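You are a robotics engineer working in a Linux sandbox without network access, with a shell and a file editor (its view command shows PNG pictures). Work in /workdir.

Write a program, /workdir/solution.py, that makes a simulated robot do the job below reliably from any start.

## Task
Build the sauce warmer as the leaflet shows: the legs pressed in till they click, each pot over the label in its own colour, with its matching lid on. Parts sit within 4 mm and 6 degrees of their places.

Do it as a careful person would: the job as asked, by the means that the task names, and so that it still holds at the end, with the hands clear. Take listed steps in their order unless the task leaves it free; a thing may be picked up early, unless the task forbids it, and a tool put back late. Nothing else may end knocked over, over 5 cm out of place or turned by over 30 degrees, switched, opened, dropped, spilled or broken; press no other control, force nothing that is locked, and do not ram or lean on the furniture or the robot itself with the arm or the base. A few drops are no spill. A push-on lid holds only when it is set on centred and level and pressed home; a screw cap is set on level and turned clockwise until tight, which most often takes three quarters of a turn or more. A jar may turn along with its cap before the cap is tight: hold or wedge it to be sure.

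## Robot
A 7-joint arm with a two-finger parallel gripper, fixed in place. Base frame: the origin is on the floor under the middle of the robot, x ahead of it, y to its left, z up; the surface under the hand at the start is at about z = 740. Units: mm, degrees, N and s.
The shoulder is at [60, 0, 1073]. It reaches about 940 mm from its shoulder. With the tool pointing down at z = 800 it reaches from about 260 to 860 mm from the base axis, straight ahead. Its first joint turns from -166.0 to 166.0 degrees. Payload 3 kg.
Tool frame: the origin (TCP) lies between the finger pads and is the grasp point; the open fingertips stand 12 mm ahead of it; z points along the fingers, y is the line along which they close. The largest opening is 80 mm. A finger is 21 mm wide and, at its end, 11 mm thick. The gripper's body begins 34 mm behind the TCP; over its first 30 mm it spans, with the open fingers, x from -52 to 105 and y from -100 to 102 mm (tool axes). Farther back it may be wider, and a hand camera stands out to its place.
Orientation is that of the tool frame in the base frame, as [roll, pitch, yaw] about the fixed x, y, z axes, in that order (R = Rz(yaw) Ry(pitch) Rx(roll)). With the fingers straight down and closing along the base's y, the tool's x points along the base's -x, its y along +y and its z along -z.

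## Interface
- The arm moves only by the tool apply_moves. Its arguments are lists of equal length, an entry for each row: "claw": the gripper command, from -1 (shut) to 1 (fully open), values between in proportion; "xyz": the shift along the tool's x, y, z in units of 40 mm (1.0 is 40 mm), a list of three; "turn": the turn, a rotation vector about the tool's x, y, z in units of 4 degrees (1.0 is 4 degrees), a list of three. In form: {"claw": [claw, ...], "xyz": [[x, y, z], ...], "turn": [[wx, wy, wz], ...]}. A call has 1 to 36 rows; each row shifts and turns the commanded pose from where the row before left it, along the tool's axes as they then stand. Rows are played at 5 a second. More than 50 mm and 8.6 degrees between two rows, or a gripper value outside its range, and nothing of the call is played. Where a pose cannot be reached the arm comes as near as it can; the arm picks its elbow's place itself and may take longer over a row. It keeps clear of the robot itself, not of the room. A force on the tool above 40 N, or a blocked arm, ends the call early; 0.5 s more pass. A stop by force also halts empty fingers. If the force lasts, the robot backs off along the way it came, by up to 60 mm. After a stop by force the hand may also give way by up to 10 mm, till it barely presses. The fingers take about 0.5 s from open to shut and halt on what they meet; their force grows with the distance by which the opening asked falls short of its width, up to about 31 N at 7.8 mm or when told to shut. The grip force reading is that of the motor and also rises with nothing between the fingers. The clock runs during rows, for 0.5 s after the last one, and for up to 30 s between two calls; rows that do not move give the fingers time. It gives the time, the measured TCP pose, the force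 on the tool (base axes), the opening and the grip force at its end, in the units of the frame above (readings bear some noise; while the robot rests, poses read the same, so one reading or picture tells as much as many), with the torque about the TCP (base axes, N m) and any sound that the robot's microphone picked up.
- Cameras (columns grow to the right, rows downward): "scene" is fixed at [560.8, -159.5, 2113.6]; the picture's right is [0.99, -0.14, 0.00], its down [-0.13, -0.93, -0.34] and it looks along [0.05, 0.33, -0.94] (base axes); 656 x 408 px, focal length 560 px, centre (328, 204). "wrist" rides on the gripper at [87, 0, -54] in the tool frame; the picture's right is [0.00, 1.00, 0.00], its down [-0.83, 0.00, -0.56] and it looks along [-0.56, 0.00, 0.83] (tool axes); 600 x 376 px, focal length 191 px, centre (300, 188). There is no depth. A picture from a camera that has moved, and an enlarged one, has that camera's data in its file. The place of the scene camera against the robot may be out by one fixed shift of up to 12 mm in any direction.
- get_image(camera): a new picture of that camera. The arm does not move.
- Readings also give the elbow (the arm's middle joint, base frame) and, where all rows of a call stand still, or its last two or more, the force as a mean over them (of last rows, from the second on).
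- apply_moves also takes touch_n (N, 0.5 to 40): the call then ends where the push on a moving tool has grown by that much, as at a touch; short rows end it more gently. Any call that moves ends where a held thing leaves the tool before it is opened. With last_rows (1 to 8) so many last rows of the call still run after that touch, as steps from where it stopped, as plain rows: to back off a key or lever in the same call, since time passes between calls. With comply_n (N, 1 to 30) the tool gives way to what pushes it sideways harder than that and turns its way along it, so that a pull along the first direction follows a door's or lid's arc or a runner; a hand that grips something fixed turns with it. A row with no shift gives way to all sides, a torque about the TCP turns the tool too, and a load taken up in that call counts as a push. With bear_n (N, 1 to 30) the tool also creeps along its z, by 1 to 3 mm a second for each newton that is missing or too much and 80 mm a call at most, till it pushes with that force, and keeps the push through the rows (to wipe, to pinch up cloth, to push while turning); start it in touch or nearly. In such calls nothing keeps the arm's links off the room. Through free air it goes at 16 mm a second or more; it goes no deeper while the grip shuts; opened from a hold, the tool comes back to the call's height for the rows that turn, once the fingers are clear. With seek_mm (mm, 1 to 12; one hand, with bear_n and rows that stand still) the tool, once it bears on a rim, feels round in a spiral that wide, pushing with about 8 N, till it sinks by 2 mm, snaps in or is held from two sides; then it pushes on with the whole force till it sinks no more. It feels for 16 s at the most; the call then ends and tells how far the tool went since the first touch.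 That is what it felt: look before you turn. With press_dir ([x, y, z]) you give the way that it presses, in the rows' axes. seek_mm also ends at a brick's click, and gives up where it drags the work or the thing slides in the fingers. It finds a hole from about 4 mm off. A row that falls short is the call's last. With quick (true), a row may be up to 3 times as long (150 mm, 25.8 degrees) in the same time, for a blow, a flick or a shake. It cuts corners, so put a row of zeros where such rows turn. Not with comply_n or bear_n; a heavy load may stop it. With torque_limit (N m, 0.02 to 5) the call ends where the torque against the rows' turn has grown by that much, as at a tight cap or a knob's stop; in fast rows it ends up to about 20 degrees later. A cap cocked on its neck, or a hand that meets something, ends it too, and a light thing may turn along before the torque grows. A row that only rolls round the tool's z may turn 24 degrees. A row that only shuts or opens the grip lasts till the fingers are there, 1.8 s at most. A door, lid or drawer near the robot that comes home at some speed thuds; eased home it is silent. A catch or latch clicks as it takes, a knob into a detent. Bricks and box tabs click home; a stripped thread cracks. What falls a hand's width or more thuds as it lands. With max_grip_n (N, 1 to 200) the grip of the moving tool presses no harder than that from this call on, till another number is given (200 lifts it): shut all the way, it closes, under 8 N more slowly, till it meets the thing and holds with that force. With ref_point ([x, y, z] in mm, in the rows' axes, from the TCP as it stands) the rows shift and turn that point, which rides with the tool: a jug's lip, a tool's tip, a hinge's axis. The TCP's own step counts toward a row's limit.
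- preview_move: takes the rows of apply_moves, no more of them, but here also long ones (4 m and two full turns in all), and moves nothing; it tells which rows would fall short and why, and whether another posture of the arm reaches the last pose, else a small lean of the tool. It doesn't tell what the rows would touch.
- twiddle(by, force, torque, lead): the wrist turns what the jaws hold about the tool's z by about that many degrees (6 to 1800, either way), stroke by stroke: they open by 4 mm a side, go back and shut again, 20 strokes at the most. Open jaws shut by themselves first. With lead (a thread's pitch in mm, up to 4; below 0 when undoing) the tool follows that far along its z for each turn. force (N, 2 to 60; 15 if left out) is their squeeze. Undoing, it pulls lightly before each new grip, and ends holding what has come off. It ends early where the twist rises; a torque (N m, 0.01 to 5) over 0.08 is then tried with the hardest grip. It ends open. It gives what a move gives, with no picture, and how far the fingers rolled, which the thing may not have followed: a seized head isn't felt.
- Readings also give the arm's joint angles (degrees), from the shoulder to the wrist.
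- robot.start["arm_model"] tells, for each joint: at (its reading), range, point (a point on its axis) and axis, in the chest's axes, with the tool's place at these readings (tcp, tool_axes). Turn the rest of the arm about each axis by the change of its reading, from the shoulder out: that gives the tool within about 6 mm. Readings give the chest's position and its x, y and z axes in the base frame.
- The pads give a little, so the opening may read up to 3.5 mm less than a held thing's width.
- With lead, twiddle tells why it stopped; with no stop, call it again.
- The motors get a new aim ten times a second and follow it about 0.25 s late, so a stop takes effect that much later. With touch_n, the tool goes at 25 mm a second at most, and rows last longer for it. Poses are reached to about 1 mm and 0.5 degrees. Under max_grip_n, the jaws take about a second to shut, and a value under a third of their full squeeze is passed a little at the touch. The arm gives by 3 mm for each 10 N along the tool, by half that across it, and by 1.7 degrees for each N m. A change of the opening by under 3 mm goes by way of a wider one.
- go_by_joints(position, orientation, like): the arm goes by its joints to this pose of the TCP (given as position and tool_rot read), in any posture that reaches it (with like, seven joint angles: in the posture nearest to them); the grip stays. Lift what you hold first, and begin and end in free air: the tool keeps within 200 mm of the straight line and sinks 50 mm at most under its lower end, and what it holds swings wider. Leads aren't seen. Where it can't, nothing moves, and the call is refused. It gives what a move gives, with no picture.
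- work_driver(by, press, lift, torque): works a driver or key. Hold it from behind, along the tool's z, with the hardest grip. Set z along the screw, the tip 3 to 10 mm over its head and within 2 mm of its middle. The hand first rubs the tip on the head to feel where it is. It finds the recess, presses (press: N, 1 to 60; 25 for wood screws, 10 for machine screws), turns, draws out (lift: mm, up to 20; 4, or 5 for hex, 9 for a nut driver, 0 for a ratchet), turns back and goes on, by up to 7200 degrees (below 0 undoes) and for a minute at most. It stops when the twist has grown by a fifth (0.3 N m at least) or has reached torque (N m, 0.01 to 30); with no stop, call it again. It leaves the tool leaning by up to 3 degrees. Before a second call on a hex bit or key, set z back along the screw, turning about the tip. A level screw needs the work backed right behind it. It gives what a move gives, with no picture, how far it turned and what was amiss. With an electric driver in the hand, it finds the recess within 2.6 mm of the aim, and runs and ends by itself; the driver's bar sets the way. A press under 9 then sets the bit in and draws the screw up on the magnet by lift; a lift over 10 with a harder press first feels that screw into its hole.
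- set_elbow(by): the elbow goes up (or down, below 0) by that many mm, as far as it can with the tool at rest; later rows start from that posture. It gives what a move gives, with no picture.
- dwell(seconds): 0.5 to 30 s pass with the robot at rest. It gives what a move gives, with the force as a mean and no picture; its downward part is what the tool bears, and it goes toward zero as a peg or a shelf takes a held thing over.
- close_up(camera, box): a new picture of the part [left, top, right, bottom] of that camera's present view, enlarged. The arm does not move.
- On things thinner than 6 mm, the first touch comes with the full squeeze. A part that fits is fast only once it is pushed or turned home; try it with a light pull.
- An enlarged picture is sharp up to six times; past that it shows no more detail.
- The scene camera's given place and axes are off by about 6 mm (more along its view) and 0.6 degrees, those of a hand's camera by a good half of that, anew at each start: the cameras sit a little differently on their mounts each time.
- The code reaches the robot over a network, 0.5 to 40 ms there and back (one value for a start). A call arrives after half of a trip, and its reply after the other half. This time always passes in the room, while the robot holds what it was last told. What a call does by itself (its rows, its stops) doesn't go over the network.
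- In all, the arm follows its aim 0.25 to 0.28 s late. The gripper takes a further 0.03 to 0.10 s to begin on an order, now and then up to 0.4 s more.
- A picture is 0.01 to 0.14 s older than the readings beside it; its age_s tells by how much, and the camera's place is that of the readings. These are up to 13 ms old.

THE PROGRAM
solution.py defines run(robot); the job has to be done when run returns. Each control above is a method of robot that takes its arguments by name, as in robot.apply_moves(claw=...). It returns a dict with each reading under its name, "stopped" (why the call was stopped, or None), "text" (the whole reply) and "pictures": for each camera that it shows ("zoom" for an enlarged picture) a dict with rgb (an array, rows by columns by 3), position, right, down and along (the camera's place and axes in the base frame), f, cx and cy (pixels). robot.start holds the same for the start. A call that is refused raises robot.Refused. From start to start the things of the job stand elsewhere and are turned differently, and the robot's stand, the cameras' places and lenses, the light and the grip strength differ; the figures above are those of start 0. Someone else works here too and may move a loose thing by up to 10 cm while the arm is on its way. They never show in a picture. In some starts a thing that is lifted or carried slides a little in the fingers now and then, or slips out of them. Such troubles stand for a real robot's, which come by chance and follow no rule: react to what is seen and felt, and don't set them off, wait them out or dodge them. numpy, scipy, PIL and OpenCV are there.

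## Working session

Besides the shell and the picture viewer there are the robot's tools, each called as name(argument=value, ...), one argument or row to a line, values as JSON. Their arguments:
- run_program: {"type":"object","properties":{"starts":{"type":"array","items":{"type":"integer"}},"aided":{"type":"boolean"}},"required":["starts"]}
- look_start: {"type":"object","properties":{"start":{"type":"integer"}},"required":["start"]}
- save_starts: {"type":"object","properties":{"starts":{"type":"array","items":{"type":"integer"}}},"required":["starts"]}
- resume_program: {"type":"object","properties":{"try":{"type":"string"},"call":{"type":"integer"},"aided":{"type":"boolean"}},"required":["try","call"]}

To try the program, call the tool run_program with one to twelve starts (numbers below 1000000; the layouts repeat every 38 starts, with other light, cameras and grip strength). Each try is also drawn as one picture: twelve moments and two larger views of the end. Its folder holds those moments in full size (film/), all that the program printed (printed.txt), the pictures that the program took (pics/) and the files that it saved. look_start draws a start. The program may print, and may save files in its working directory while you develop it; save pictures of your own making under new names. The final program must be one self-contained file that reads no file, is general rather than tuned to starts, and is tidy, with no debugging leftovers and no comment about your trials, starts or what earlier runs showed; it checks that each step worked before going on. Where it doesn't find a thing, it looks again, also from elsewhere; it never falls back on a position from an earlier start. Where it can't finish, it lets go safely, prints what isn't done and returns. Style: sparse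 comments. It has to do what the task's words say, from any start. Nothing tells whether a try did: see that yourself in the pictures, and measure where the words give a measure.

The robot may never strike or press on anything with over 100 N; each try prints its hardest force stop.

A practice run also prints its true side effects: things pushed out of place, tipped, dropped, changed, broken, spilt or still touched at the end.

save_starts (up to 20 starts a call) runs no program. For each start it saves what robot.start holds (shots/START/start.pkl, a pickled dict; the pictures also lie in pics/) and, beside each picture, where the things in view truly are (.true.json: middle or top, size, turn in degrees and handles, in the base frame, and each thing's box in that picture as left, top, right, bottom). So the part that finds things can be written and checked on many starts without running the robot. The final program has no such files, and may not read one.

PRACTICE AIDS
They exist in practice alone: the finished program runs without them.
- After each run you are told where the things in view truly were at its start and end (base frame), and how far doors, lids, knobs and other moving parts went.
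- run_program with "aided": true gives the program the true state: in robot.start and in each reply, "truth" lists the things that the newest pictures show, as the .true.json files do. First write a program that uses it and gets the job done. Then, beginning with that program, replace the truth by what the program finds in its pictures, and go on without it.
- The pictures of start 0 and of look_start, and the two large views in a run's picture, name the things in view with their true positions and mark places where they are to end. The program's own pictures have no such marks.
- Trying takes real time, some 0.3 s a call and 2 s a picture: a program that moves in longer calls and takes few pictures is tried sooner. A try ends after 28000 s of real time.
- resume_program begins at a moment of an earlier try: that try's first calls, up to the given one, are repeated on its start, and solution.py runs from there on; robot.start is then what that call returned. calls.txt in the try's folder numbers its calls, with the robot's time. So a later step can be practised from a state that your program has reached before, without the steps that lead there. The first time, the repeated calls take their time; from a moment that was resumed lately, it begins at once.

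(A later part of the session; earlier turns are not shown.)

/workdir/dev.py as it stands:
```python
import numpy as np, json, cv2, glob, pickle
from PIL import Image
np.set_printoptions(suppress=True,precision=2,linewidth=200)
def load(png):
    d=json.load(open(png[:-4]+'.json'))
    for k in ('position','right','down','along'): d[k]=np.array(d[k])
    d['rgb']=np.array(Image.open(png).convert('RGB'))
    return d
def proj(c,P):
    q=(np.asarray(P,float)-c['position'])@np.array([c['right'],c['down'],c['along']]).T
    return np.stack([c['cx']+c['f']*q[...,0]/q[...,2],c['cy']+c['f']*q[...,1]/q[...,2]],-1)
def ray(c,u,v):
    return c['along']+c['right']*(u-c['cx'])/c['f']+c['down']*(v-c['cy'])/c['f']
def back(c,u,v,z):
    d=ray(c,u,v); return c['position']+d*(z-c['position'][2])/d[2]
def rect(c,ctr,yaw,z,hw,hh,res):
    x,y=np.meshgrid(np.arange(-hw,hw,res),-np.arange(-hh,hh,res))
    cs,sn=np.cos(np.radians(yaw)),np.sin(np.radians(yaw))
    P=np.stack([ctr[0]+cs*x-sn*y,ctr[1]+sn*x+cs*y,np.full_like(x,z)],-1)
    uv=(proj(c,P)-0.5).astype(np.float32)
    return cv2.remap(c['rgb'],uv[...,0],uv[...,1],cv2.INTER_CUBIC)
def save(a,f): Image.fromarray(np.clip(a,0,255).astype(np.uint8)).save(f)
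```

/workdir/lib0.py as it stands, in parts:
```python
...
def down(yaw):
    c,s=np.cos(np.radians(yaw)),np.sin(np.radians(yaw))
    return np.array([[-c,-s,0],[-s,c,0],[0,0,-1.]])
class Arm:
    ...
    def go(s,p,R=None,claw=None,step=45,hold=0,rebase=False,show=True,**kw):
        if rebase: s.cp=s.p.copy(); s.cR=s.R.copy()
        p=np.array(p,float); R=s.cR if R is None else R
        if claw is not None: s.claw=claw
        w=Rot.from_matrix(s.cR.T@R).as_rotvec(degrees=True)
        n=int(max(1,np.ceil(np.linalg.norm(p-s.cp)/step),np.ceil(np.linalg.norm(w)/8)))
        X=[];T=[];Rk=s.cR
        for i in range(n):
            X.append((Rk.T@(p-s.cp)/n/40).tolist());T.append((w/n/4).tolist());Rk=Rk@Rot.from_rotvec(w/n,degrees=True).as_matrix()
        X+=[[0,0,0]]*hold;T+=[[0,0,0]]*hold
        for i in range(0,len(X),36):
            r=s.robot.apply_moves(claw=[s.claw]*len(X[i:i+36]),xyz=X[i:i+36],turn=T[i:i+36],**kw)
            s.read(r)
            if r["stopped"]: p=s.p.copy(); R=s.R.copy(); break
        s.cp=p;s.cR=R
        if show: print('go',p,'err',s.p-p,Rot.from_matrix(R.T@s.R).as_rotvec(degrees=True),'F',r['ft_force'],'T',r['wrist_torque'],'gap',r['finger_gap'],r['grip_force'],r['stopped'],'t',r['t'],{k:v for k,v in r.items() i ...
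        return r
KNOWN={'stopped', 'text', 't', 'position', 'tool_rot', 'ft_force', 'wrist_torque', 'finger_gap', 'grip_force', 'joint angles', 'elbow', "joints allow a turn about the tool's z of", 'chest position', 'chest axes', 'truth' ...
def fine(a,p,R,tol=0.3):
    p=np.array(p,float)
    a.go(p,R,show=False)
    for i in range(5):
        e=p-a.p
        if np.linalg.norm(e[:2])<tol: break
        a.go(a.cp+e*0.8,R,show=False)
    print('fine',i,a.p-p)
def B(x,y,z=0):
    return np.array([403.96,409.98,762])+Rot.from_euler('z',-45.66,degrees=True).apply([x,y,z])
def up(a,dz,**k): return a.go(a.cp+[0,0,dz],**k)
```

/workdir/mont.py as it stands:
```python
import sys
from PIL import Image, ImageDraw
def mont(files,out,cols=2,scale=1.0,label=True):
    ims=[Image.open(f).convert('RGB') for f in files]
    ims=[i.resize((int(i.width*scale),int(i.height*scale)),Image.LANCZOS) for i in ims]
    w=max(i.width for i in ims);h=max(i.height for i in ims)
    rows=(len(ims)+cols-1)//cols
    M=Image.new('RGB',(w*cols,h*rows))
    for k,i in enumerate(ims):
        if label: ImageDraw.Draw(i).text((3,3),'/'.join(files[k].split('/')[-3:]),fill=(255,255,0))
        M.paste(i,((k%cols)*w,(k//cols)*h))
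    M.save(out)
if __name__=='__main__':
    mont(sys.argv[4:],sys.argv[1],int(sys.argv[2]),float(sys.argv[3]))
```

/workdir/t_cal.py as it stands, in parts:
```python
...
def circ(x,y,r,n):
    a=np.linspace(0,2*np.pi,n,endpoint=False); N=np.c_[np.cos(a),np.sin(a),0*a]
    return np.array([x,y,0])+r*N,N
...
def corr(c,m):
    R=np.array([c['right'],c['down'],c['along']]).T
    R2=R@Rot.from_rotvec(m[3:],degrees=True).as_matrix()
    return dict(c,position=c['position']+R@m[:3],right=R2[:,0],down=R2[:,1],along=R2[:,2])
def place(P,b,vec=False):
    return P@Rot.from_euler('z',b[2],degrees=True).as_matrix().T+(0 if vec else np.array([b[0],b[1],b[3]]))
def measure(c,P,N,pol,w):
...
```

View /workdir/tmp/a.png

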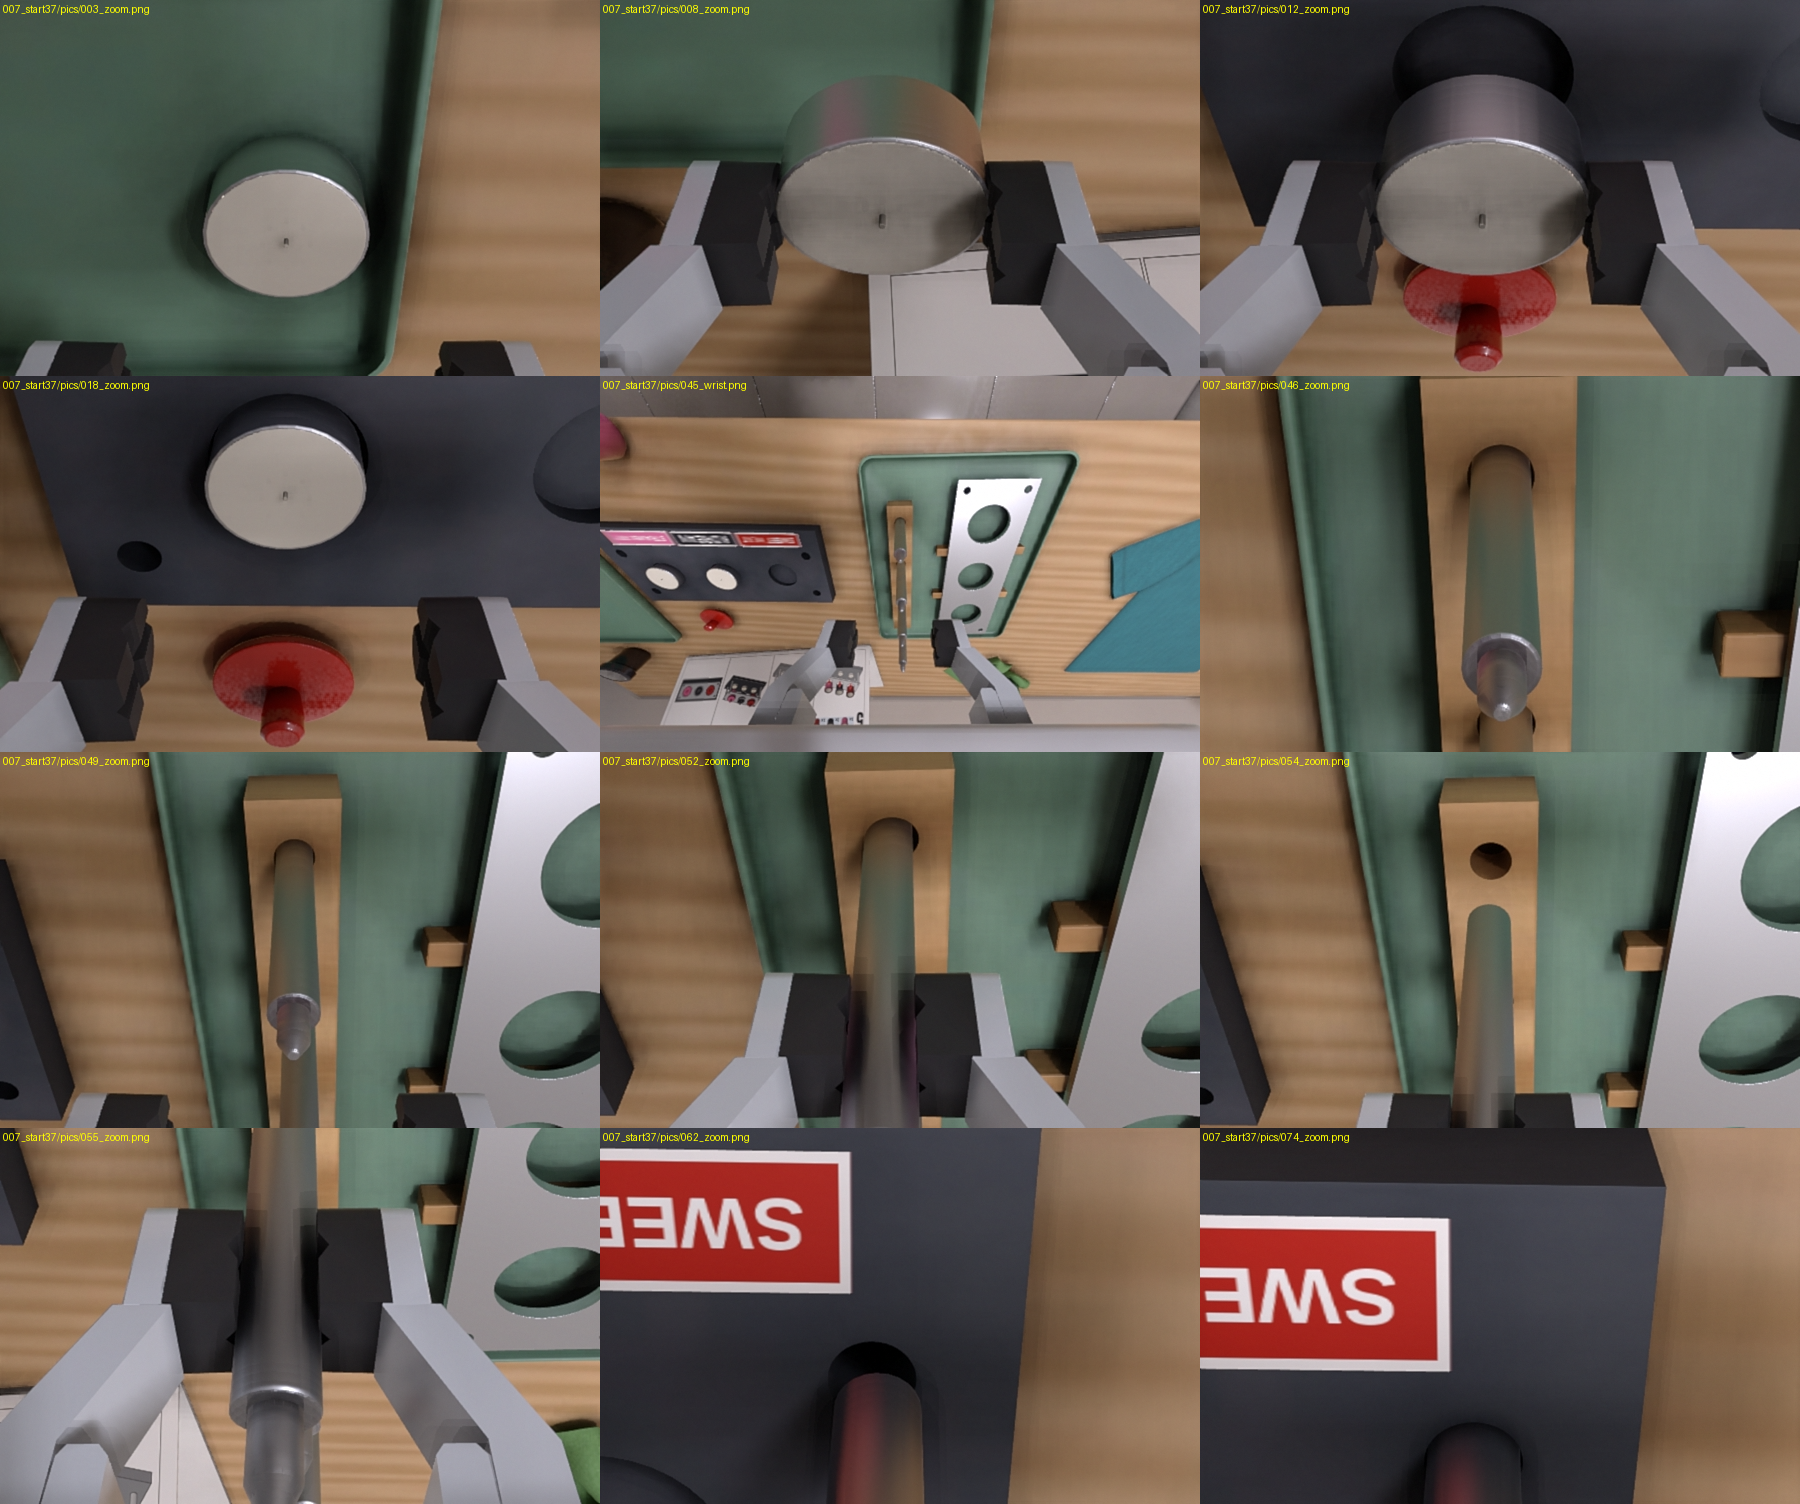

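```bash
cd /workdir
sed -i "s/'truth', 'pictures'}/'truth', 'pictures','stops so far'}/; s/r\['stopped'\],'t'/str(r['stopped'])[:60],'t'/; s/if k not in KNOWN}/if k not in KNOWN and 'stopped' not in k}/" lib0.py
cat lib0.py > solution.py; cat >> solution.py <<'E'
def run(robot):
    a=Arm(robot)
    R=down(45)
    zoom=lambda b: robot.close_up(camera='wrist',box=b)
    for (x,y),h in zip([(173,536),(214,580),(255,623),(297,667)],[(-124,-25.5),(-124,42.5),(124,-25.5),(124,42.5)]):
        a.go([x,y,950],R,claw=-0.3,show=False)
        fine(a,[x,y,870],R)
        fine(a,[x,y,826],R)
        up(a,0,claw=-1,hold=2,show=False)
        up(a,30,step=15,show=False)
        a.go([x,y,950],show=False)
        a.go(B(*h,188),show=False)
        fine(a,B(*h,78+5),R)
        r=up(a,-25,touch_n=15,step=2)
        up(a,0,hold=2)
        up(a,2,hold=2)
        up(a,-2,show=False)
        up(a,0,claw=-0.3,hold=2,show=False)
        up(a,120,show=False)
    a.go([155,677,950],R); zoom([200,60,400,250])
    a.go([155,677,850],down(135)); zoom([100,60,500,310])
    a.go([155,677,950],R)
    a.go(B(0,8.5,200),R); zoom([150,100,450,288])
    for p in ([701,183],[566,148],[634,235]):
        a.go([*p,950],R,claw=1,show=False)
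        a.go([*p,850],R,show=False); zoom([230,150,370,260])
        a.go([p[0]+60,p[1]+60,850],R,show=False); zoom([200,0,400,150])
        a.go([p[0]-80,p[1]-80,850],R,show=False); zoom([250,220,350,300])
        up(a,100,show=False)
E
```

```text
(no output)
```

run_program(
  starts=[37],
  aided=true,
)

```text
start 37: the program ran to its end; ended at 143 s after 129 calls; force stops 0; side effects: none; picture: runs/008_start37/film.png
truly, at the start (base frame, mm): slate base middle [404.0, 410.0, 751.0], turned -46.0 degrees; warmer plate middle [155.0, 677.0, 758.0], turned 46.0 degrees; tealight middle [647.0, 343.0, 752.0], turned 26.0 degrees; red sauce pot middle [701.0, 183.0, 769.0], turned -36.0 degrees; red pot lid middle [552.0, 437.0, 755.0], turned 95.0 degrees; tealight middle [394.0, 584.0, 748.0], turned 168.0 degrees; black sauce pot middle [811.0, 350.0, 765.0], turned -119.0 degrees; black pot lid middle [566.0, 148.0, 759.0], turned 135.0 degrees; tealight middle [798.0, 152.0, 748.0], turned -35.0 degrees; pink sauce pot middle [333.0, 251.0, 765.0], turned -150.0 degrees; pink pot lid middle [634.0, 235.0, 759.0], turned 31.0 degrees; warmer leg middle [173.0, 536.0, 800.0], turned 136.0 degrees; warmer leg middle [214.0, 580.0, 800.0], turned 136.0 degrees; warmer leg middle [255.0, 623.0, 800.0], turned 136.0 degrees; warmer leg middle [297.0, 667.0, 800.0], turned 136.0 degrees; green leg tray middle [180.0, 653.0, 753.0], turned -44.0 degrees
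truly, at the end (base frame, mm): slate base middle [404.0, 410.0, 751.0], turned -46.0 degrees; warmer plate middle [155.0, 677.0, 758.0], turned 46.0 degrees; tealight middle [647.0, 343.0, 752.0], turned 26.0 degrees; red sauce pot middle [701.0, 183.0, 769.0], turned -36.0 degrees; red pot lid middle [552.0, 437.0, 755.0], turned 95.0 degrees; tealight middle [394.0, 584.0, 748.0], turned 168.0 degrees; black sauce pot middle [811.0, 350.0, 765.0], turned -119.0 degrees; black pot lid middle [566.0, 148.0, 759.0], turned 135.0 degrees; tealight middle [798.0, 152.0, 748.0], turned -35.0 degrees; pink sauce pot middle [333.0, 251.0, 765.0], turned -150.0 degrees; pink pot lid middle [634.0, 235.0, 759.0], turned 31.0 degrees; warmer leg middle [299.0, 481.0, 800.0], turned 136.0 degrees; warmer leg middle [348.0, 528.0, 801.0], turned 136.0 degrees; warmer leg middle [472.0, 303.0, 800.0], turned 136.0 degrees; warmer leg middle [521.0, 351.0, 800.0], turned 136.0 degrees; green pot tray middle [643.0, 212.0, 747.0], turned -45.0 degrees
1.3 37.5 None t 22.8 {'mean force': [-0.19, -2.76, 0.69]}
go [299.4 480.8 828.4] err [ 0.  0. -2.] [0. 0. 0.] F [0.6, -2.8, -4.1] T [0.05, 0.0, -0.02] gap 11.3 37.1 None t 23.9 {'mean force': [0.07, -2.21, -3.63]}
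fine 2 [ 0.1 -0.1 -0.8]
fine 1 [ 0.  -0.2 -0.2]
fine 1 [-0.09 -0.17 -0.7 ]
go [348.3 528.8 825.8] err [0. 0. 0.] [0. 0. 0.] F [0.0, -0.2, -0.7] T [0.0, 0.03, -0.04] gap 11.3 37.4 stopped in row 13: the force on the tool changed by as much  t 43.0 {'heard': 'snap'}
go [348.3 528.8 825.8] err [0. 0. 0.] [0. 0. 0.] F [-0.1, -0.4, 0.2] T [-0.01, -0.01, -0.01] gap 11.3 37.3 None t 44.1 {'mean force': [-0.04, -0.32, -0.16]}
go [348.3 528.8 827.8] err [ 0.1 -0.5 -0.2] [-0.  -0.1  0. ] F [0.1, -0.4, -0.9] T [-0.02, 0.06, 0.0] gap 11.3 36.7 None t 45.2 {'mean force': [0.05, -0.19, -0.51], 'heard': 'pop'}
fine 1 [ 0.1 -0.2 -0.2]
fine 4 [-0.7  0.2  0.1]
fine 4 [ 0.11  0.13 -0.9 ]
go [472.  302.9 826. ] err [0. 0. 0.] [0. 0. 0.] F [0.0, -0.8, 0.5] T [0.08, -0.07, 0.01] gap 11.1 37.1 stopped in row 13: the force on the tool changed by as much  t 70.0 {'heard': 'snap'}
go [472.  302.9 826. ] err [-0.1  0.   0. ] [ 0.1 -0.   0.1] F [1.8, -3.3, 0.4] T [0.05, -0.07, 0.01] gap 11.1 37.1 None t 71.1 {'mean force': [1.6, -1.75, 0.58]}
go [472.  302.9 828. ] err [ 0.   0.1 -2. ] [ 0.1 -0.  -0. ] F [1.8, -2.0, -4.1] T [0.08, -0.13, -0.03] gap 11.1 37.0 None t 72.2 {'mean force': [1.14, -2.16, -4.4]}
fine 4 [ 0.7 -0.2 -1.2]
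fine 4 [ 0.  -0.5  0.7]
fine 4 [-0.02  0.2   0.6 ]
go [520.87 349.79 820.08] err [0.43 1.01 6.72] [ 0.  -0.1 -0. ] F [-1.8, -3.2, 12.4] T [-0.06, 0.07, 0.0] gap 11.1 37.4 None t 102.1 {'heard': 'snap'}
go [520.87 349.79 820.08] err [0.43 1.01 6.72] [ 0.  -0.1 -0. ] F [-1.2, -4.3, 11.9] T [-0.12, 0.12, -0.01] gap 11.1 36.4 None t 103.2 {'mean force': [-1.57, -3.76, 12.08]}
go [520.87 349.79 822.08] err [0.43 1.01 4.72] [ 0.  -0.1 -0. ] F [-0.5, -2.9, 7.6] T [-0.04, 0.04, 0.02] gap 11.1 37.1 None t 104.4 {'mean force': [-0.17, -2.89, 7.62]}
go [155. 677. 950.] err [-0.4  1.2 -0.5] [ 0.3 -0.  -0. ] F [-0.1, 1.2, 0.0] T [0.04, 0.06, 0.04] gap 28.2 0.1 None t 111.2 {}
go [155. 677. 850.] err [-0.5  2.1  0.5] [-0.   0.1 -0. ] F [0.0, 0.2, 1.0] T [0.01, 0.03, -0.02] gap 28.2 0.1 None t 114.1 {}
go [155. 677. 950.] err [-1.3  1.6  0. ] [ 0.  -0.3  0.2] F [0.3, 0.0, -0.1] T [0.03, 0.02, 0.03] gap 28.2 0.0 None t 117.1 {}
go [410.04 415.92 962.  ] err [-1.04  0.58 -1.1 ] [ 0.1 -0.  -0.1] F [1.1, 0.5, -0.3] T [-0.01, -0.01, -0.03] gap 28.2 0.0 None t 120.2 {}
```

```bash
cd /workdir; head -9 runs/008_start37/printed.txt | cut -c1-250;  P=runs/008_start37/pics; ls $P/*.png | tail -n +3 | xargs -n1 basename | tr '\n' ' '; python3 mont.py tmp/a.png 3 1 $(ls $P/*.png | tail -n +3)
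```

```text
fine 4 [0.1 0.3 0.4]
fine 4 [-0.6  0.3  0. ]
fine 2 [ 0.14  0.26 -0.1 ]
go [299.4 480.8 826.4] err [0. 0. 0.] [0. 0. 0.] F [-0.2, -1.5, 1.0] T [0.0, 0.02, -0.03] gap 11.3 37.0 stopped in row 13: the force on the tool changed by as much  t 21.7 {'heard': 'snap'}
go [299.4 480.8 826.4] err [0. 0. 0.] [0. 0. 0.] F [0.2, -3.2, 1.1] T [0.01, 0.01, 0.01] gap 11.3 37.5 None t 22.8 {'mean force': [-0.19, -2.76, 0.69]}
go [299.4 480.8 828.4] err [ 0.  0. -2.] [0. 0. 0.] F [0.6, -2.8, -4.1] T [0.05, 0.0, -0.02] gap 11.3 37.1 None t 23.9 {'mean force': [0.07, -2.21, -3.63]}
fine 2 [ 0.1 -0.1 -0.8]
fine 1 [ 0.  -0.2 -0.2]
fine 1 [-0.09 -0.17 -0.7 ]
119_zoom.png 121_zoom.png 125_zoom.png 129_zoom.png 131_zoom.png 133_zoom.png 138_zoom.png 140_zoom.png 142_zoom.png 147_zoom.png 149_zoom.png 151_zoom.png 
```

View /workdir/tmp/a.png

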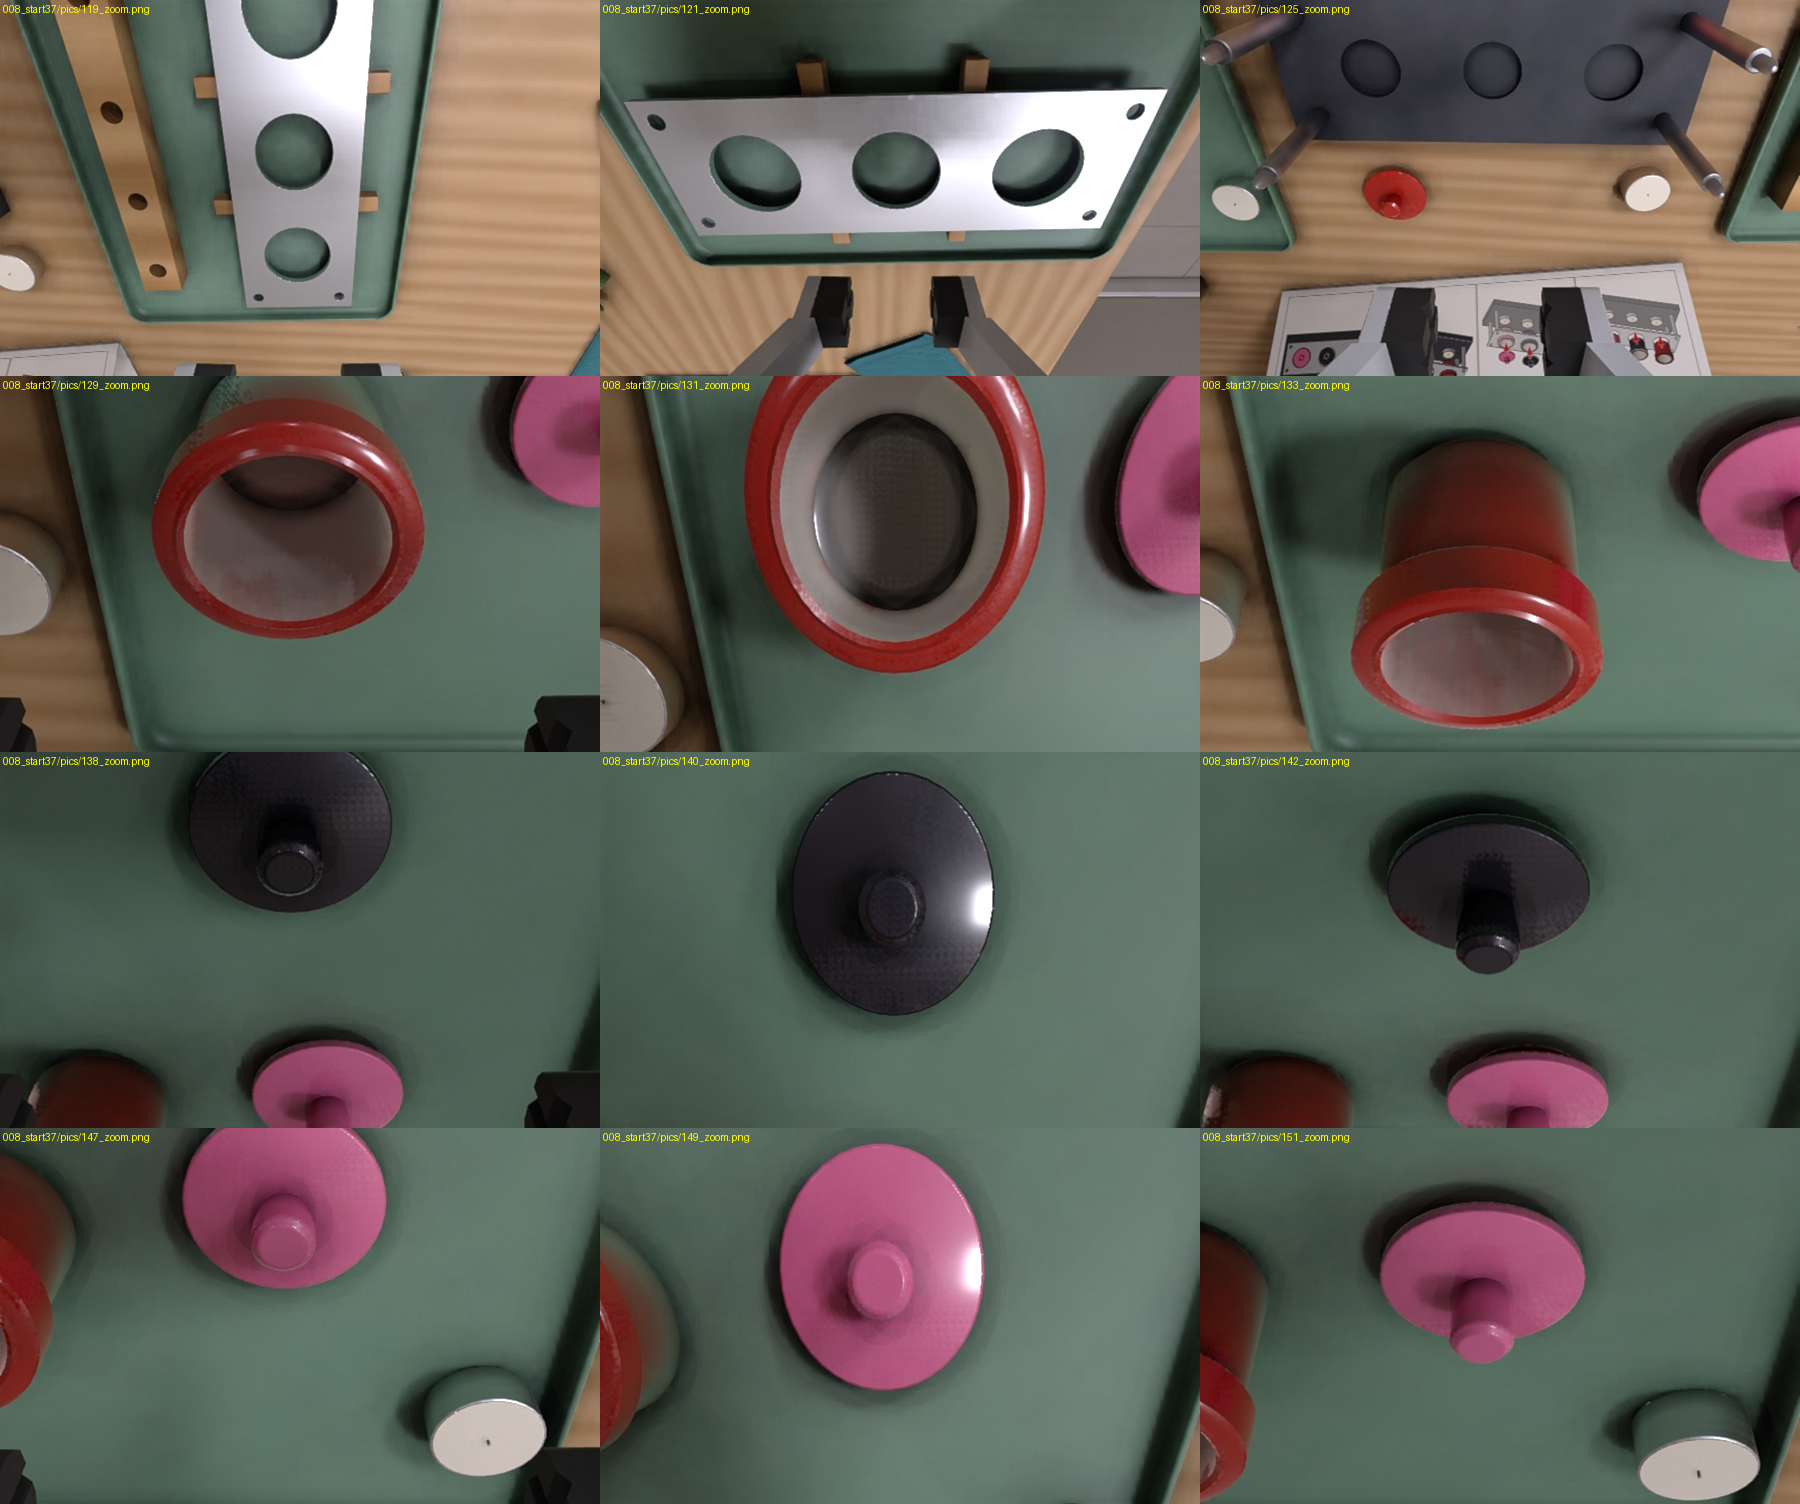

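```bash
cd /workdir; cat > t_geo.py <<'E'
from t_cal import *
m=np.array([2.35,0.77,-2.18,-0.04,0.37,-0.13])
L=lambda n: corr(load(f'runs/008_start37/pics/{n}_zoom.png'),m)
def fitcirc(cams,x0,pol,w0=3,arc=None):
    x=np.array(x0,float)
    for w in (w0,w0*.7,1.2,1):
        P,N=circ(0,0,1,90)
        M=[measure(c,P*x[3]+x[:3],N,np.full(90,pol),w) for c in cams]
        f=lambda x: np.concatenate([(((proj(c,P*x[3]+x[:3])-u)*mm).sum(1))[ok] for c,(ok,u,mm) in zip(cams,M)])
        r=least_squares(f,x,loss='cauchy',f_scale=0.7); x=r.x
    return x,np.median(abs(r.fun)).round(2)
def draw(c,circles):
    im=cv2.resize(c['rgb'],None,fx=1.5,fy=1.5,interpolation=cv2.INTER_CUBIC)
    for x,y,z,r in circles:
        P,N=circ(x,y,r,60); P[:,2]=z
        for u in proj(c,P)*1.5-.5: cv2.circle(im,(int(round(u[0])),int(round(u[1]))),0,(0,255,255),1)
    return im
pl=[L(119),L(121)]
for k in (-1,0,1):
    print('big',fitcirc(pl,[*place(np.array([82.*k,0,0]),[155,677,46,761]),26],1))
for sx in (-1,1):
  for sy in (-1,1):
    x,e=fitcirc(pl[1:] if sx<0 else pl,[*place(np.array([124.*sx,34*sy,0]),[155,677,46,761]),4.5],1); print('small',x,e)
pot=[L(129),L(131),L(133)]
print('pot inner',fitcirc(pot,[701,183,792,21.5],-1))
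lid=[L(138),L(140),L(142)]
print('lid',fitcirc(lid,[566,148,753,26.5],1))
lid2=[L(147),L(149),L(151)]
print('lid',fitcirc(lid2,[634,235,753,26.5],-1))
A=[draw(c,[(701,183,794,26),(701,183,791,29),(701,183,792,21.5),(701,183,780,29),(701,183,744,25)]) for c in pot[1:]]
Bq=[draw(c,[(634,235,753,26.5),(634,235,750,26.5),(634,235,774,5.5),(634,235,771,7.5),(634,235,756,7)]) for c in lid2[1:]]
save(np.vstack([np.hstack(A),np.hstack(Bq)]),'tmp/a.png')
E
python3 t_geo.py
```

```text
big (array([ 97.49, 617.51, 761.17,  25.77]), np.float64(0.16))
big (array([154.06, 677.34, 760.81,  25.78]), np.float64(0.16))
big (array([210.79, 737.4 , 760.42,  25.91]), np.float64(0.18))
small [-1339.54   -61.24  -963.74    54.28] 0.12
small [-3078.6    507.5  -1902.24    81.28] nan
small [264.87 744.82 760.02   4.16] 0.24
small [214.94 791.56 760.59   4.19] 0.17
pot inner (array([699.89, 183.04, 794.4 ,  22.04]), np.float64(0.35))
lid (array([564.76, 148.39, 754.18,  26.97]), np.float64(0.22))
lid (array([633.45, 235.33, 754.64,  26.99]), np.float64(0.32))
numpy/_core/fromnumeric.py:3860: RuntimeWarning: Mean of empty slice.
  return _methods._mean(a, axis=axis, dtype=dtype,
numpy/_core/_methods.py:144: RuntimeWarning: invalid value encountered in scalar divide
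  ret = ret.dtype.type(ret / rcount)
```

View /workdir/tmp/a.png

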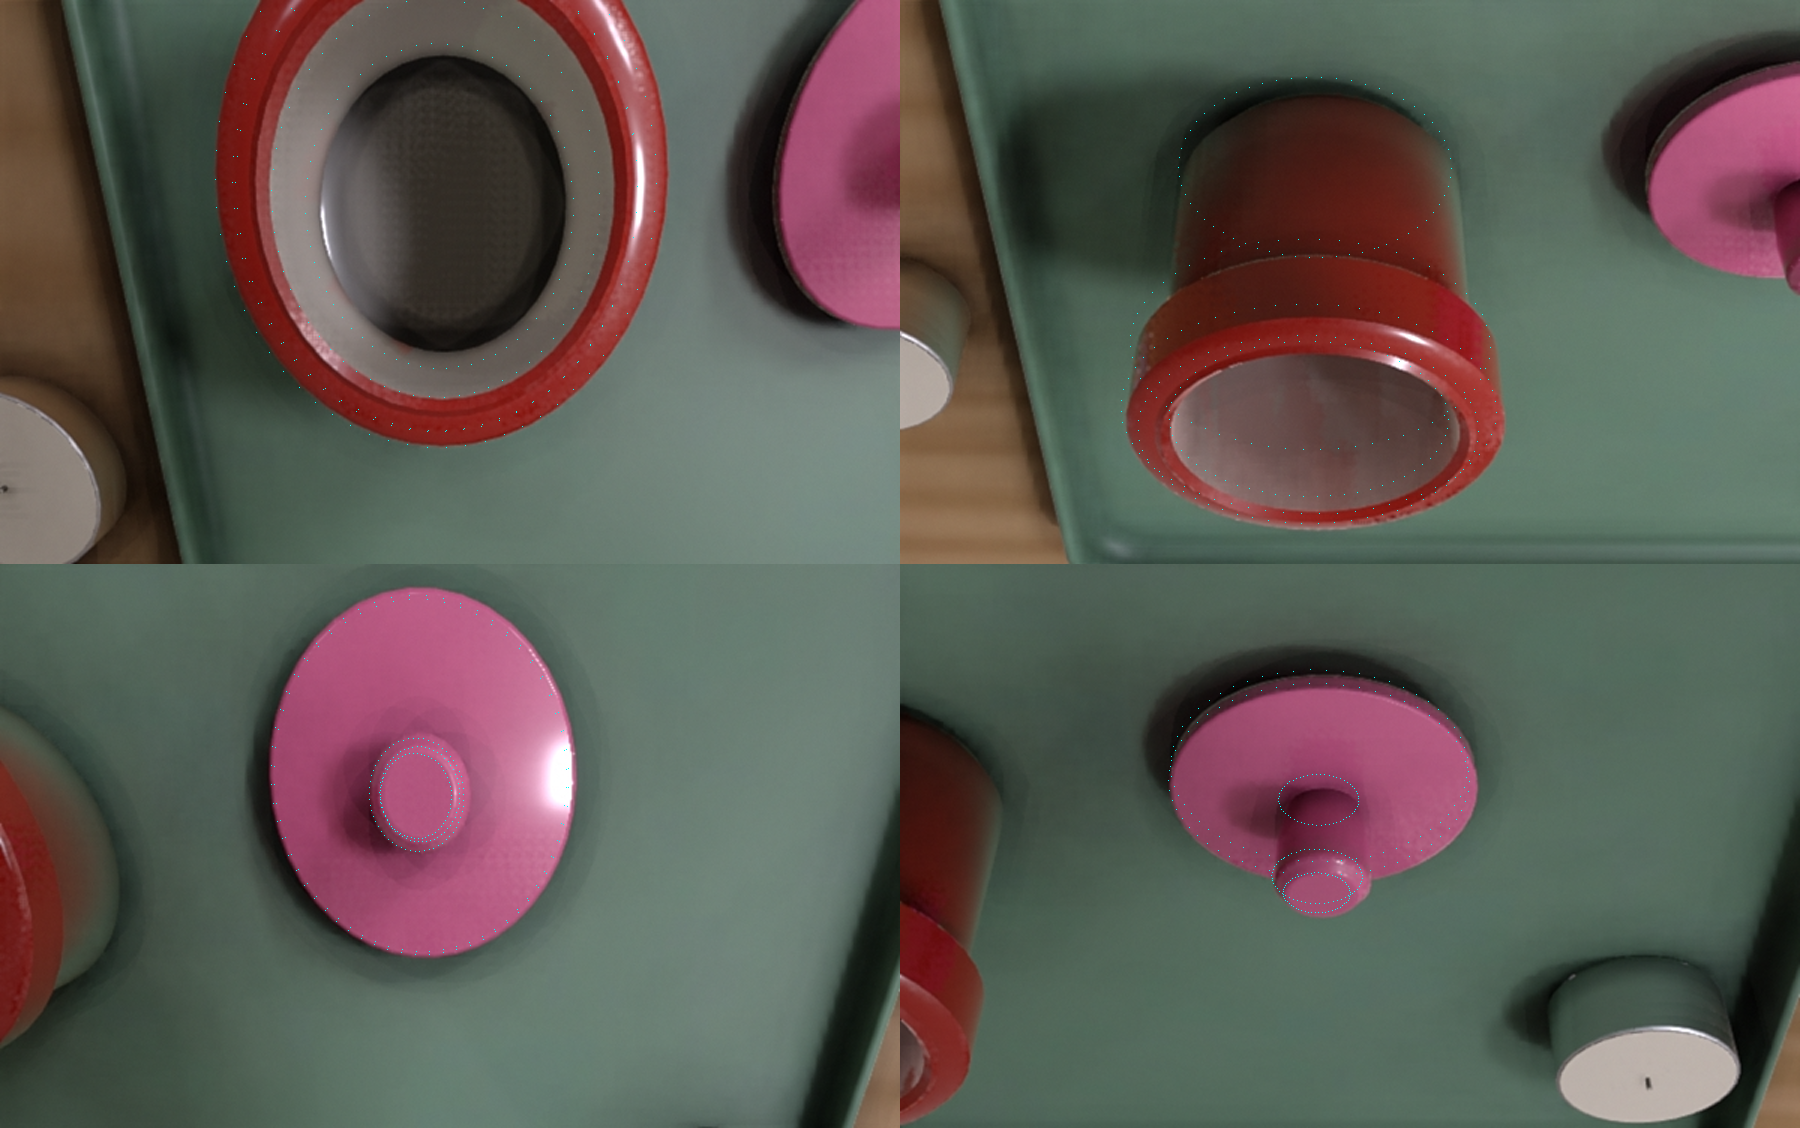

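```bash
cd /workdir
sed -n '96,104p' runs/008_start37/calls.txt
cat lib0.py > solution.py; cat >> solution.py <<'E'
def PL(x,y,z=0):
    return np.array([154.1,677.4,761])+Rot.from_euler('z',46.6,degrees=True).apply([x,y,z])
def run(robot):
    a=Arm(robot)
    zoom=lambda b: robot.close_up(camera='wrist',box=b)
    img=lambda: robot.get_image(camera='wrist')
    for opt,(loc,yaw,cl) in enumerate([((0,35.5),46.6,-0.1),((41.2,0),136.6,0.15)]):
        R=down(yaw)
        a.go(PL(*loc,190),R,claw=cl,show=False)
        fine(a,PL(*loc,30),R)
        fine(a,PL(*loc,-1),R)
        img()
        up(a,0,claw=-1,hold=3)
        up(a,10,step=4,hold=6); img()
        up(a,40,step=10,hold=6); img()
        robot.get_image(camera='scene')
        if opt==0:
            up(a,-44,step=10)
            up(a,-10,touch_n=5,step=2)
            up(a,0,claw=cl,hold=2)
            up(a,100)
    up(a,120)
    R=down(44.34)
    a.go(B(0,8.5,170)+R[:,1]*(-41.2),R,hold=4)
    fine(a,B(0,8.5,100)+R[:,1]*(-41.2),R); img()
    r=up(a,-25,touch_n=8,step=2,hold=0)
    up(a,0,hold=4); img()
    up(a,0,claw=cl,hold=2); img()
    up(a,100); img()
    for p,z0,k in (([699.9,183],744,-1),([333,251],740,1)):
        R=down(44.34)
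        a.go([*p,960],R,claw=1,show=False)
        fine(a,[*p,z0+70],R)
        a.go([*p,z0+52])
        up(a,0,claw=-1,hold=3)
        a.go([*p,930],hold=5); img(); zoom([200,170,400,320])
        fine(a,B(82.3*k,8.5,150),R)
        r=up(a,-70,touch_n=6,step=4)
        up(a,0,claw=0.8,hold=2)
        up(a,60); zoom([200,130,400,255])
    for p,z0,k in (([633.5,235.3],744,1),([552,437],740,-1)):
        a.go([*p,960],R,claw=0,show=False)
        fine(a,[*p,z0+50],R)
        a.go([*p,z0+27])
        up(a,0,claw=-1,hold=3)
        a.go([*p,930],hold=5); zoom([200,170,400,320])
        fine(a,B(82.3*k,8.5,135),R)
        r=up(a,-40,touch_n=6,step=3)
        up(a,0,claw=0,hold=2)
        up(a,60); zoom([200,130,400,255])
E
```

```text
96 105.1 s apply_moves
97 107.3 s apply_moves
98 108.4 s apply_moves
99 111.2 s apply_moves
100 111.2 s close_up
101 114.1 s apply_moves
102 114.2 s close_up
103 117.1 s apply_moves
104 120.2 s apply_moves
```

resume_program(
  try="008_start37",
  call=100,
  aided=true,
)

```text
start 37: the program ran to its end; ended at 257 s after 138 calls; force stops 4, the hardest at 55 N; side effects: wm pot0 is still touched; picture: runs/009_start37/film.png
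truly, at the start (base frame, mm): slate base middle [404.0, 410.0, 751.0], turned -46.0 degrees; warmer plate middle [155.0, 677.0, 758.0], turned 46.0 degrees; tealight middle [647.0, 343.0, 752.0], turned 26.0 degrees; red sauce pot middle [701.0, 183.0, 769.0], turned -36.0 degrees; red pot lid middle [552.0, 437.0, 755.0], turned 95.0 degrees; tealight middle [394.0, 584.0, 748.0], turned 168.0 degrees; black sauce pot middle [811.0, 350.0, 765.0], turned -119.0 degrees; black pot lid middle [566.0, 148.0, 759.0], turned 135.0 degrees; tealight middle [798.0, 152.0, 748.0], turned -35.0 degrees; pink sauce pot middle [333.0, 251.0, 765.0], turned -150.0 degrees; pink pot lid middle [634.0, 235.0, 759.0], turned 31.0 degrees; warmer leg middle [173.0, 536.0, 800.0], turned 136.0 degrees; warmer leg middle [214.0, 580.0, 800.0], turned 136.0 degrees; warmer leg middle [255.0, 623.0, 800.0], turned 136.0 degrees; warmer leg middle [297.0, 667.0, 800.0], turned 136.0 degrees; green leg tray middle [180.0, 653.0, 753.0], turned -44.0 degrees
truly, at the end (base frame, mm): slate base middle [404.0, 410.0, 751.0], turned -46.0 degrees; warmer plate middle [410.0, 416.0, 842.0], turned -46.0 degrees; tealight middle [647.0, 343.0, 752.0], turned 26.0 degrees; red sauce pot middle [353.0, 474.0, 891.0], turned -52.0 degrees; red pot lid middle [552.0, 437.0, 755.0], turned 95.0 degrees; tealight middle [394.0, 584.0, 748.0], turned 168.0 degrees; black sauce pot middle [811.0, 350.0, 765.0], turned -119.0 degrees; black pot lid middle [566.0, 148.0, 759.0], turned 135.0 degrees; tealight middle [798.0, 152.0, 748.0], turned -35.0 degrees; pink sauce pot middle [467.0, 356.0, 832.0], turned -157.0 degrees; pink pot lid middle [466.0, 355.0, 865.0], turned -2.0 degrees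; warmer leg middle [299.0, 481.0, 800.0], turned 136.0 degrees; warmer leg middle [348.0, 528.0, 800.0], turned 136.0 degrees; warmer leg middle [472.0, 303.0, 800.0], turned 136.0 degrees; warmer leg middle [521.0, 350.0, 800.0], turned 136.0 degrees; green leg tray middle [180.0, 653.0, 753.0], turned -44.0 degrees
0.6 {'mean force': [-0.29, -0.1, -0.66]}
fine 4 [-0.56 -0.56 -0.8 ]
go [467.2 356.3 859.9] err [0. 0. 0.] [0. 0. 0.] F [-0.2, -0.3, -0.2] T [-0.02, -0.02, 0.0] gap 55.6 36.6 stopped in row 16: the force on the tool changed by as much  t 209.6 {}
go [467.2 356.3 859.9] err [-0.1  0.  -0.1] [0. 0. 0.] F [0.8, -0.1, 0.3] T [-0.01, -0.01, 0.02] gap 72.5 0.1 None t 210.9 {'mean force': [0.05, -0.12, 0.23]}
go [467.2 356.3 919.9] err [ 0.1 -0.7 -0.1] [0. 0. 0.] F [0.2, -0.9, -0.7] T [0.02, -0.01, 0.0] gap 72.5 0.1 None t 211.8 {}
fine 4 [-0.2 -0.1 -0.1]
go [633.5 235.3 771. ] err [ 0.9 -1.3 -0.2] [0.1  0.   0.24] F [0.3, -0.6, 0.1] T [0.0, 0.01, -0.03] gap 40.2 0.1 None t 218.4 {}
go [633.5 235.3 771. ] err [ 0.8 -1.4  0. ] [0.1  0.   0.24] F [0.4, 1.2, 0.7] T [-0.01, -0.06, -0.01] gap 14.7 37.2 None t 219.9 {'mean force': [0.35, -0.14, 0.53]}
go [633.5 235.3 930. ] err [ 0.2 -0.9 -0.8] [0.1  0.   0.24] F [-1.0, -0.8, 0.0] T [-0.01, 0.03, 0.02] gap 14.7 37.3 None t 222.3 {'mean force': [-0.25, 0.02, -0.1]}
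fine 2 [0.04 0.14 0.5 ]
go [467.8 357.5 877. ] err [0. 0. 0.] [0. 0. 0.] F [0.4, 0.2, 0.3] T [-0.02, -0.07, -0.03] gap 14.7 37.1 stopped in row 10: the force on the tool changed by as much  t 227.8 {}
go [467.8 357.5 877. ] err [0. 0. 0.] [0. 0. 0.] F [0.6, 0.3, 0.1] T [0.02, -0.01, -0.02] gap 39.7 0.0 None t 229.1 {'mean force': [0.02, 0.07, 0.15]}
go [467.8 357.5 937. ] err [-0.5  0.8 -1.5] [ 0.  -0.1  0. ] F [-0.3, 0.6, -0.3] T [-0.05, 0.01, 0.01] gap 39.7 0.1 None t 230.0 {}
fine 4 [ 0.1  1.6 13.2]
go [554.1 439.4 799.3] err [0. 0. 0.] [0. 0. 0.] F [-0.1, 0.2, 0.0] T [-0.04, 0.07, -0.01] gap 39.7 0.0 stopped in row 1: the force on the tool passed its limit at  t 237.7 {}
go [554.1 439.4 799.3] err [0.1 0.1 0.5] [ 0.  -0.9 -0. ] F [-0.3, -0.1, 0.9] T [0.01, 0.04, -0.02] gap 0.1 28.7 None t 239.2 {'mean force': [0.45, 0.39, 0.54]}
go [552. 437. 930.] err [-2.   0.3  3.1] [ 0. -1. -0.] F [-0.9, -0.8, -0.4] T [-0.02, -0.02, 0.01] gap 0.1 28.3 None t 241.3 {'mean force': [-0.24, -0.31, 0.11]}
fine 4 [-0.12 -0.68  0.5 ]
go [353.31 475.19 858.04] err [-1.01 -0.69 -2.24] [-0.1  -0.8   0.04] F [-0.4, 0.7, 0.7] T [0.0, 0.02, -0.01] gap 0.1 28.5 None t 250.1 {}
go [353.31 475.19 858.04] err [-1.11 -0.69 -2.14] [-0.1  -0.8   0.04] F [-0.4, -0.6, 0.1] T [0.0, 0.0, -0.01] gap 20.3 0.0 None t 256.0 {'mean force': [-0.04, 0.03, 0.09]}
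go [353.31 475.19 918.04] err [-1.51 -1.69 -2.44] [-0.1  -0.8   0.04] F [0.6, -0.4, -1.2] T [0.02, 0.05, 0.0] gap 20.3 0.1 None t 256.9 {}
```

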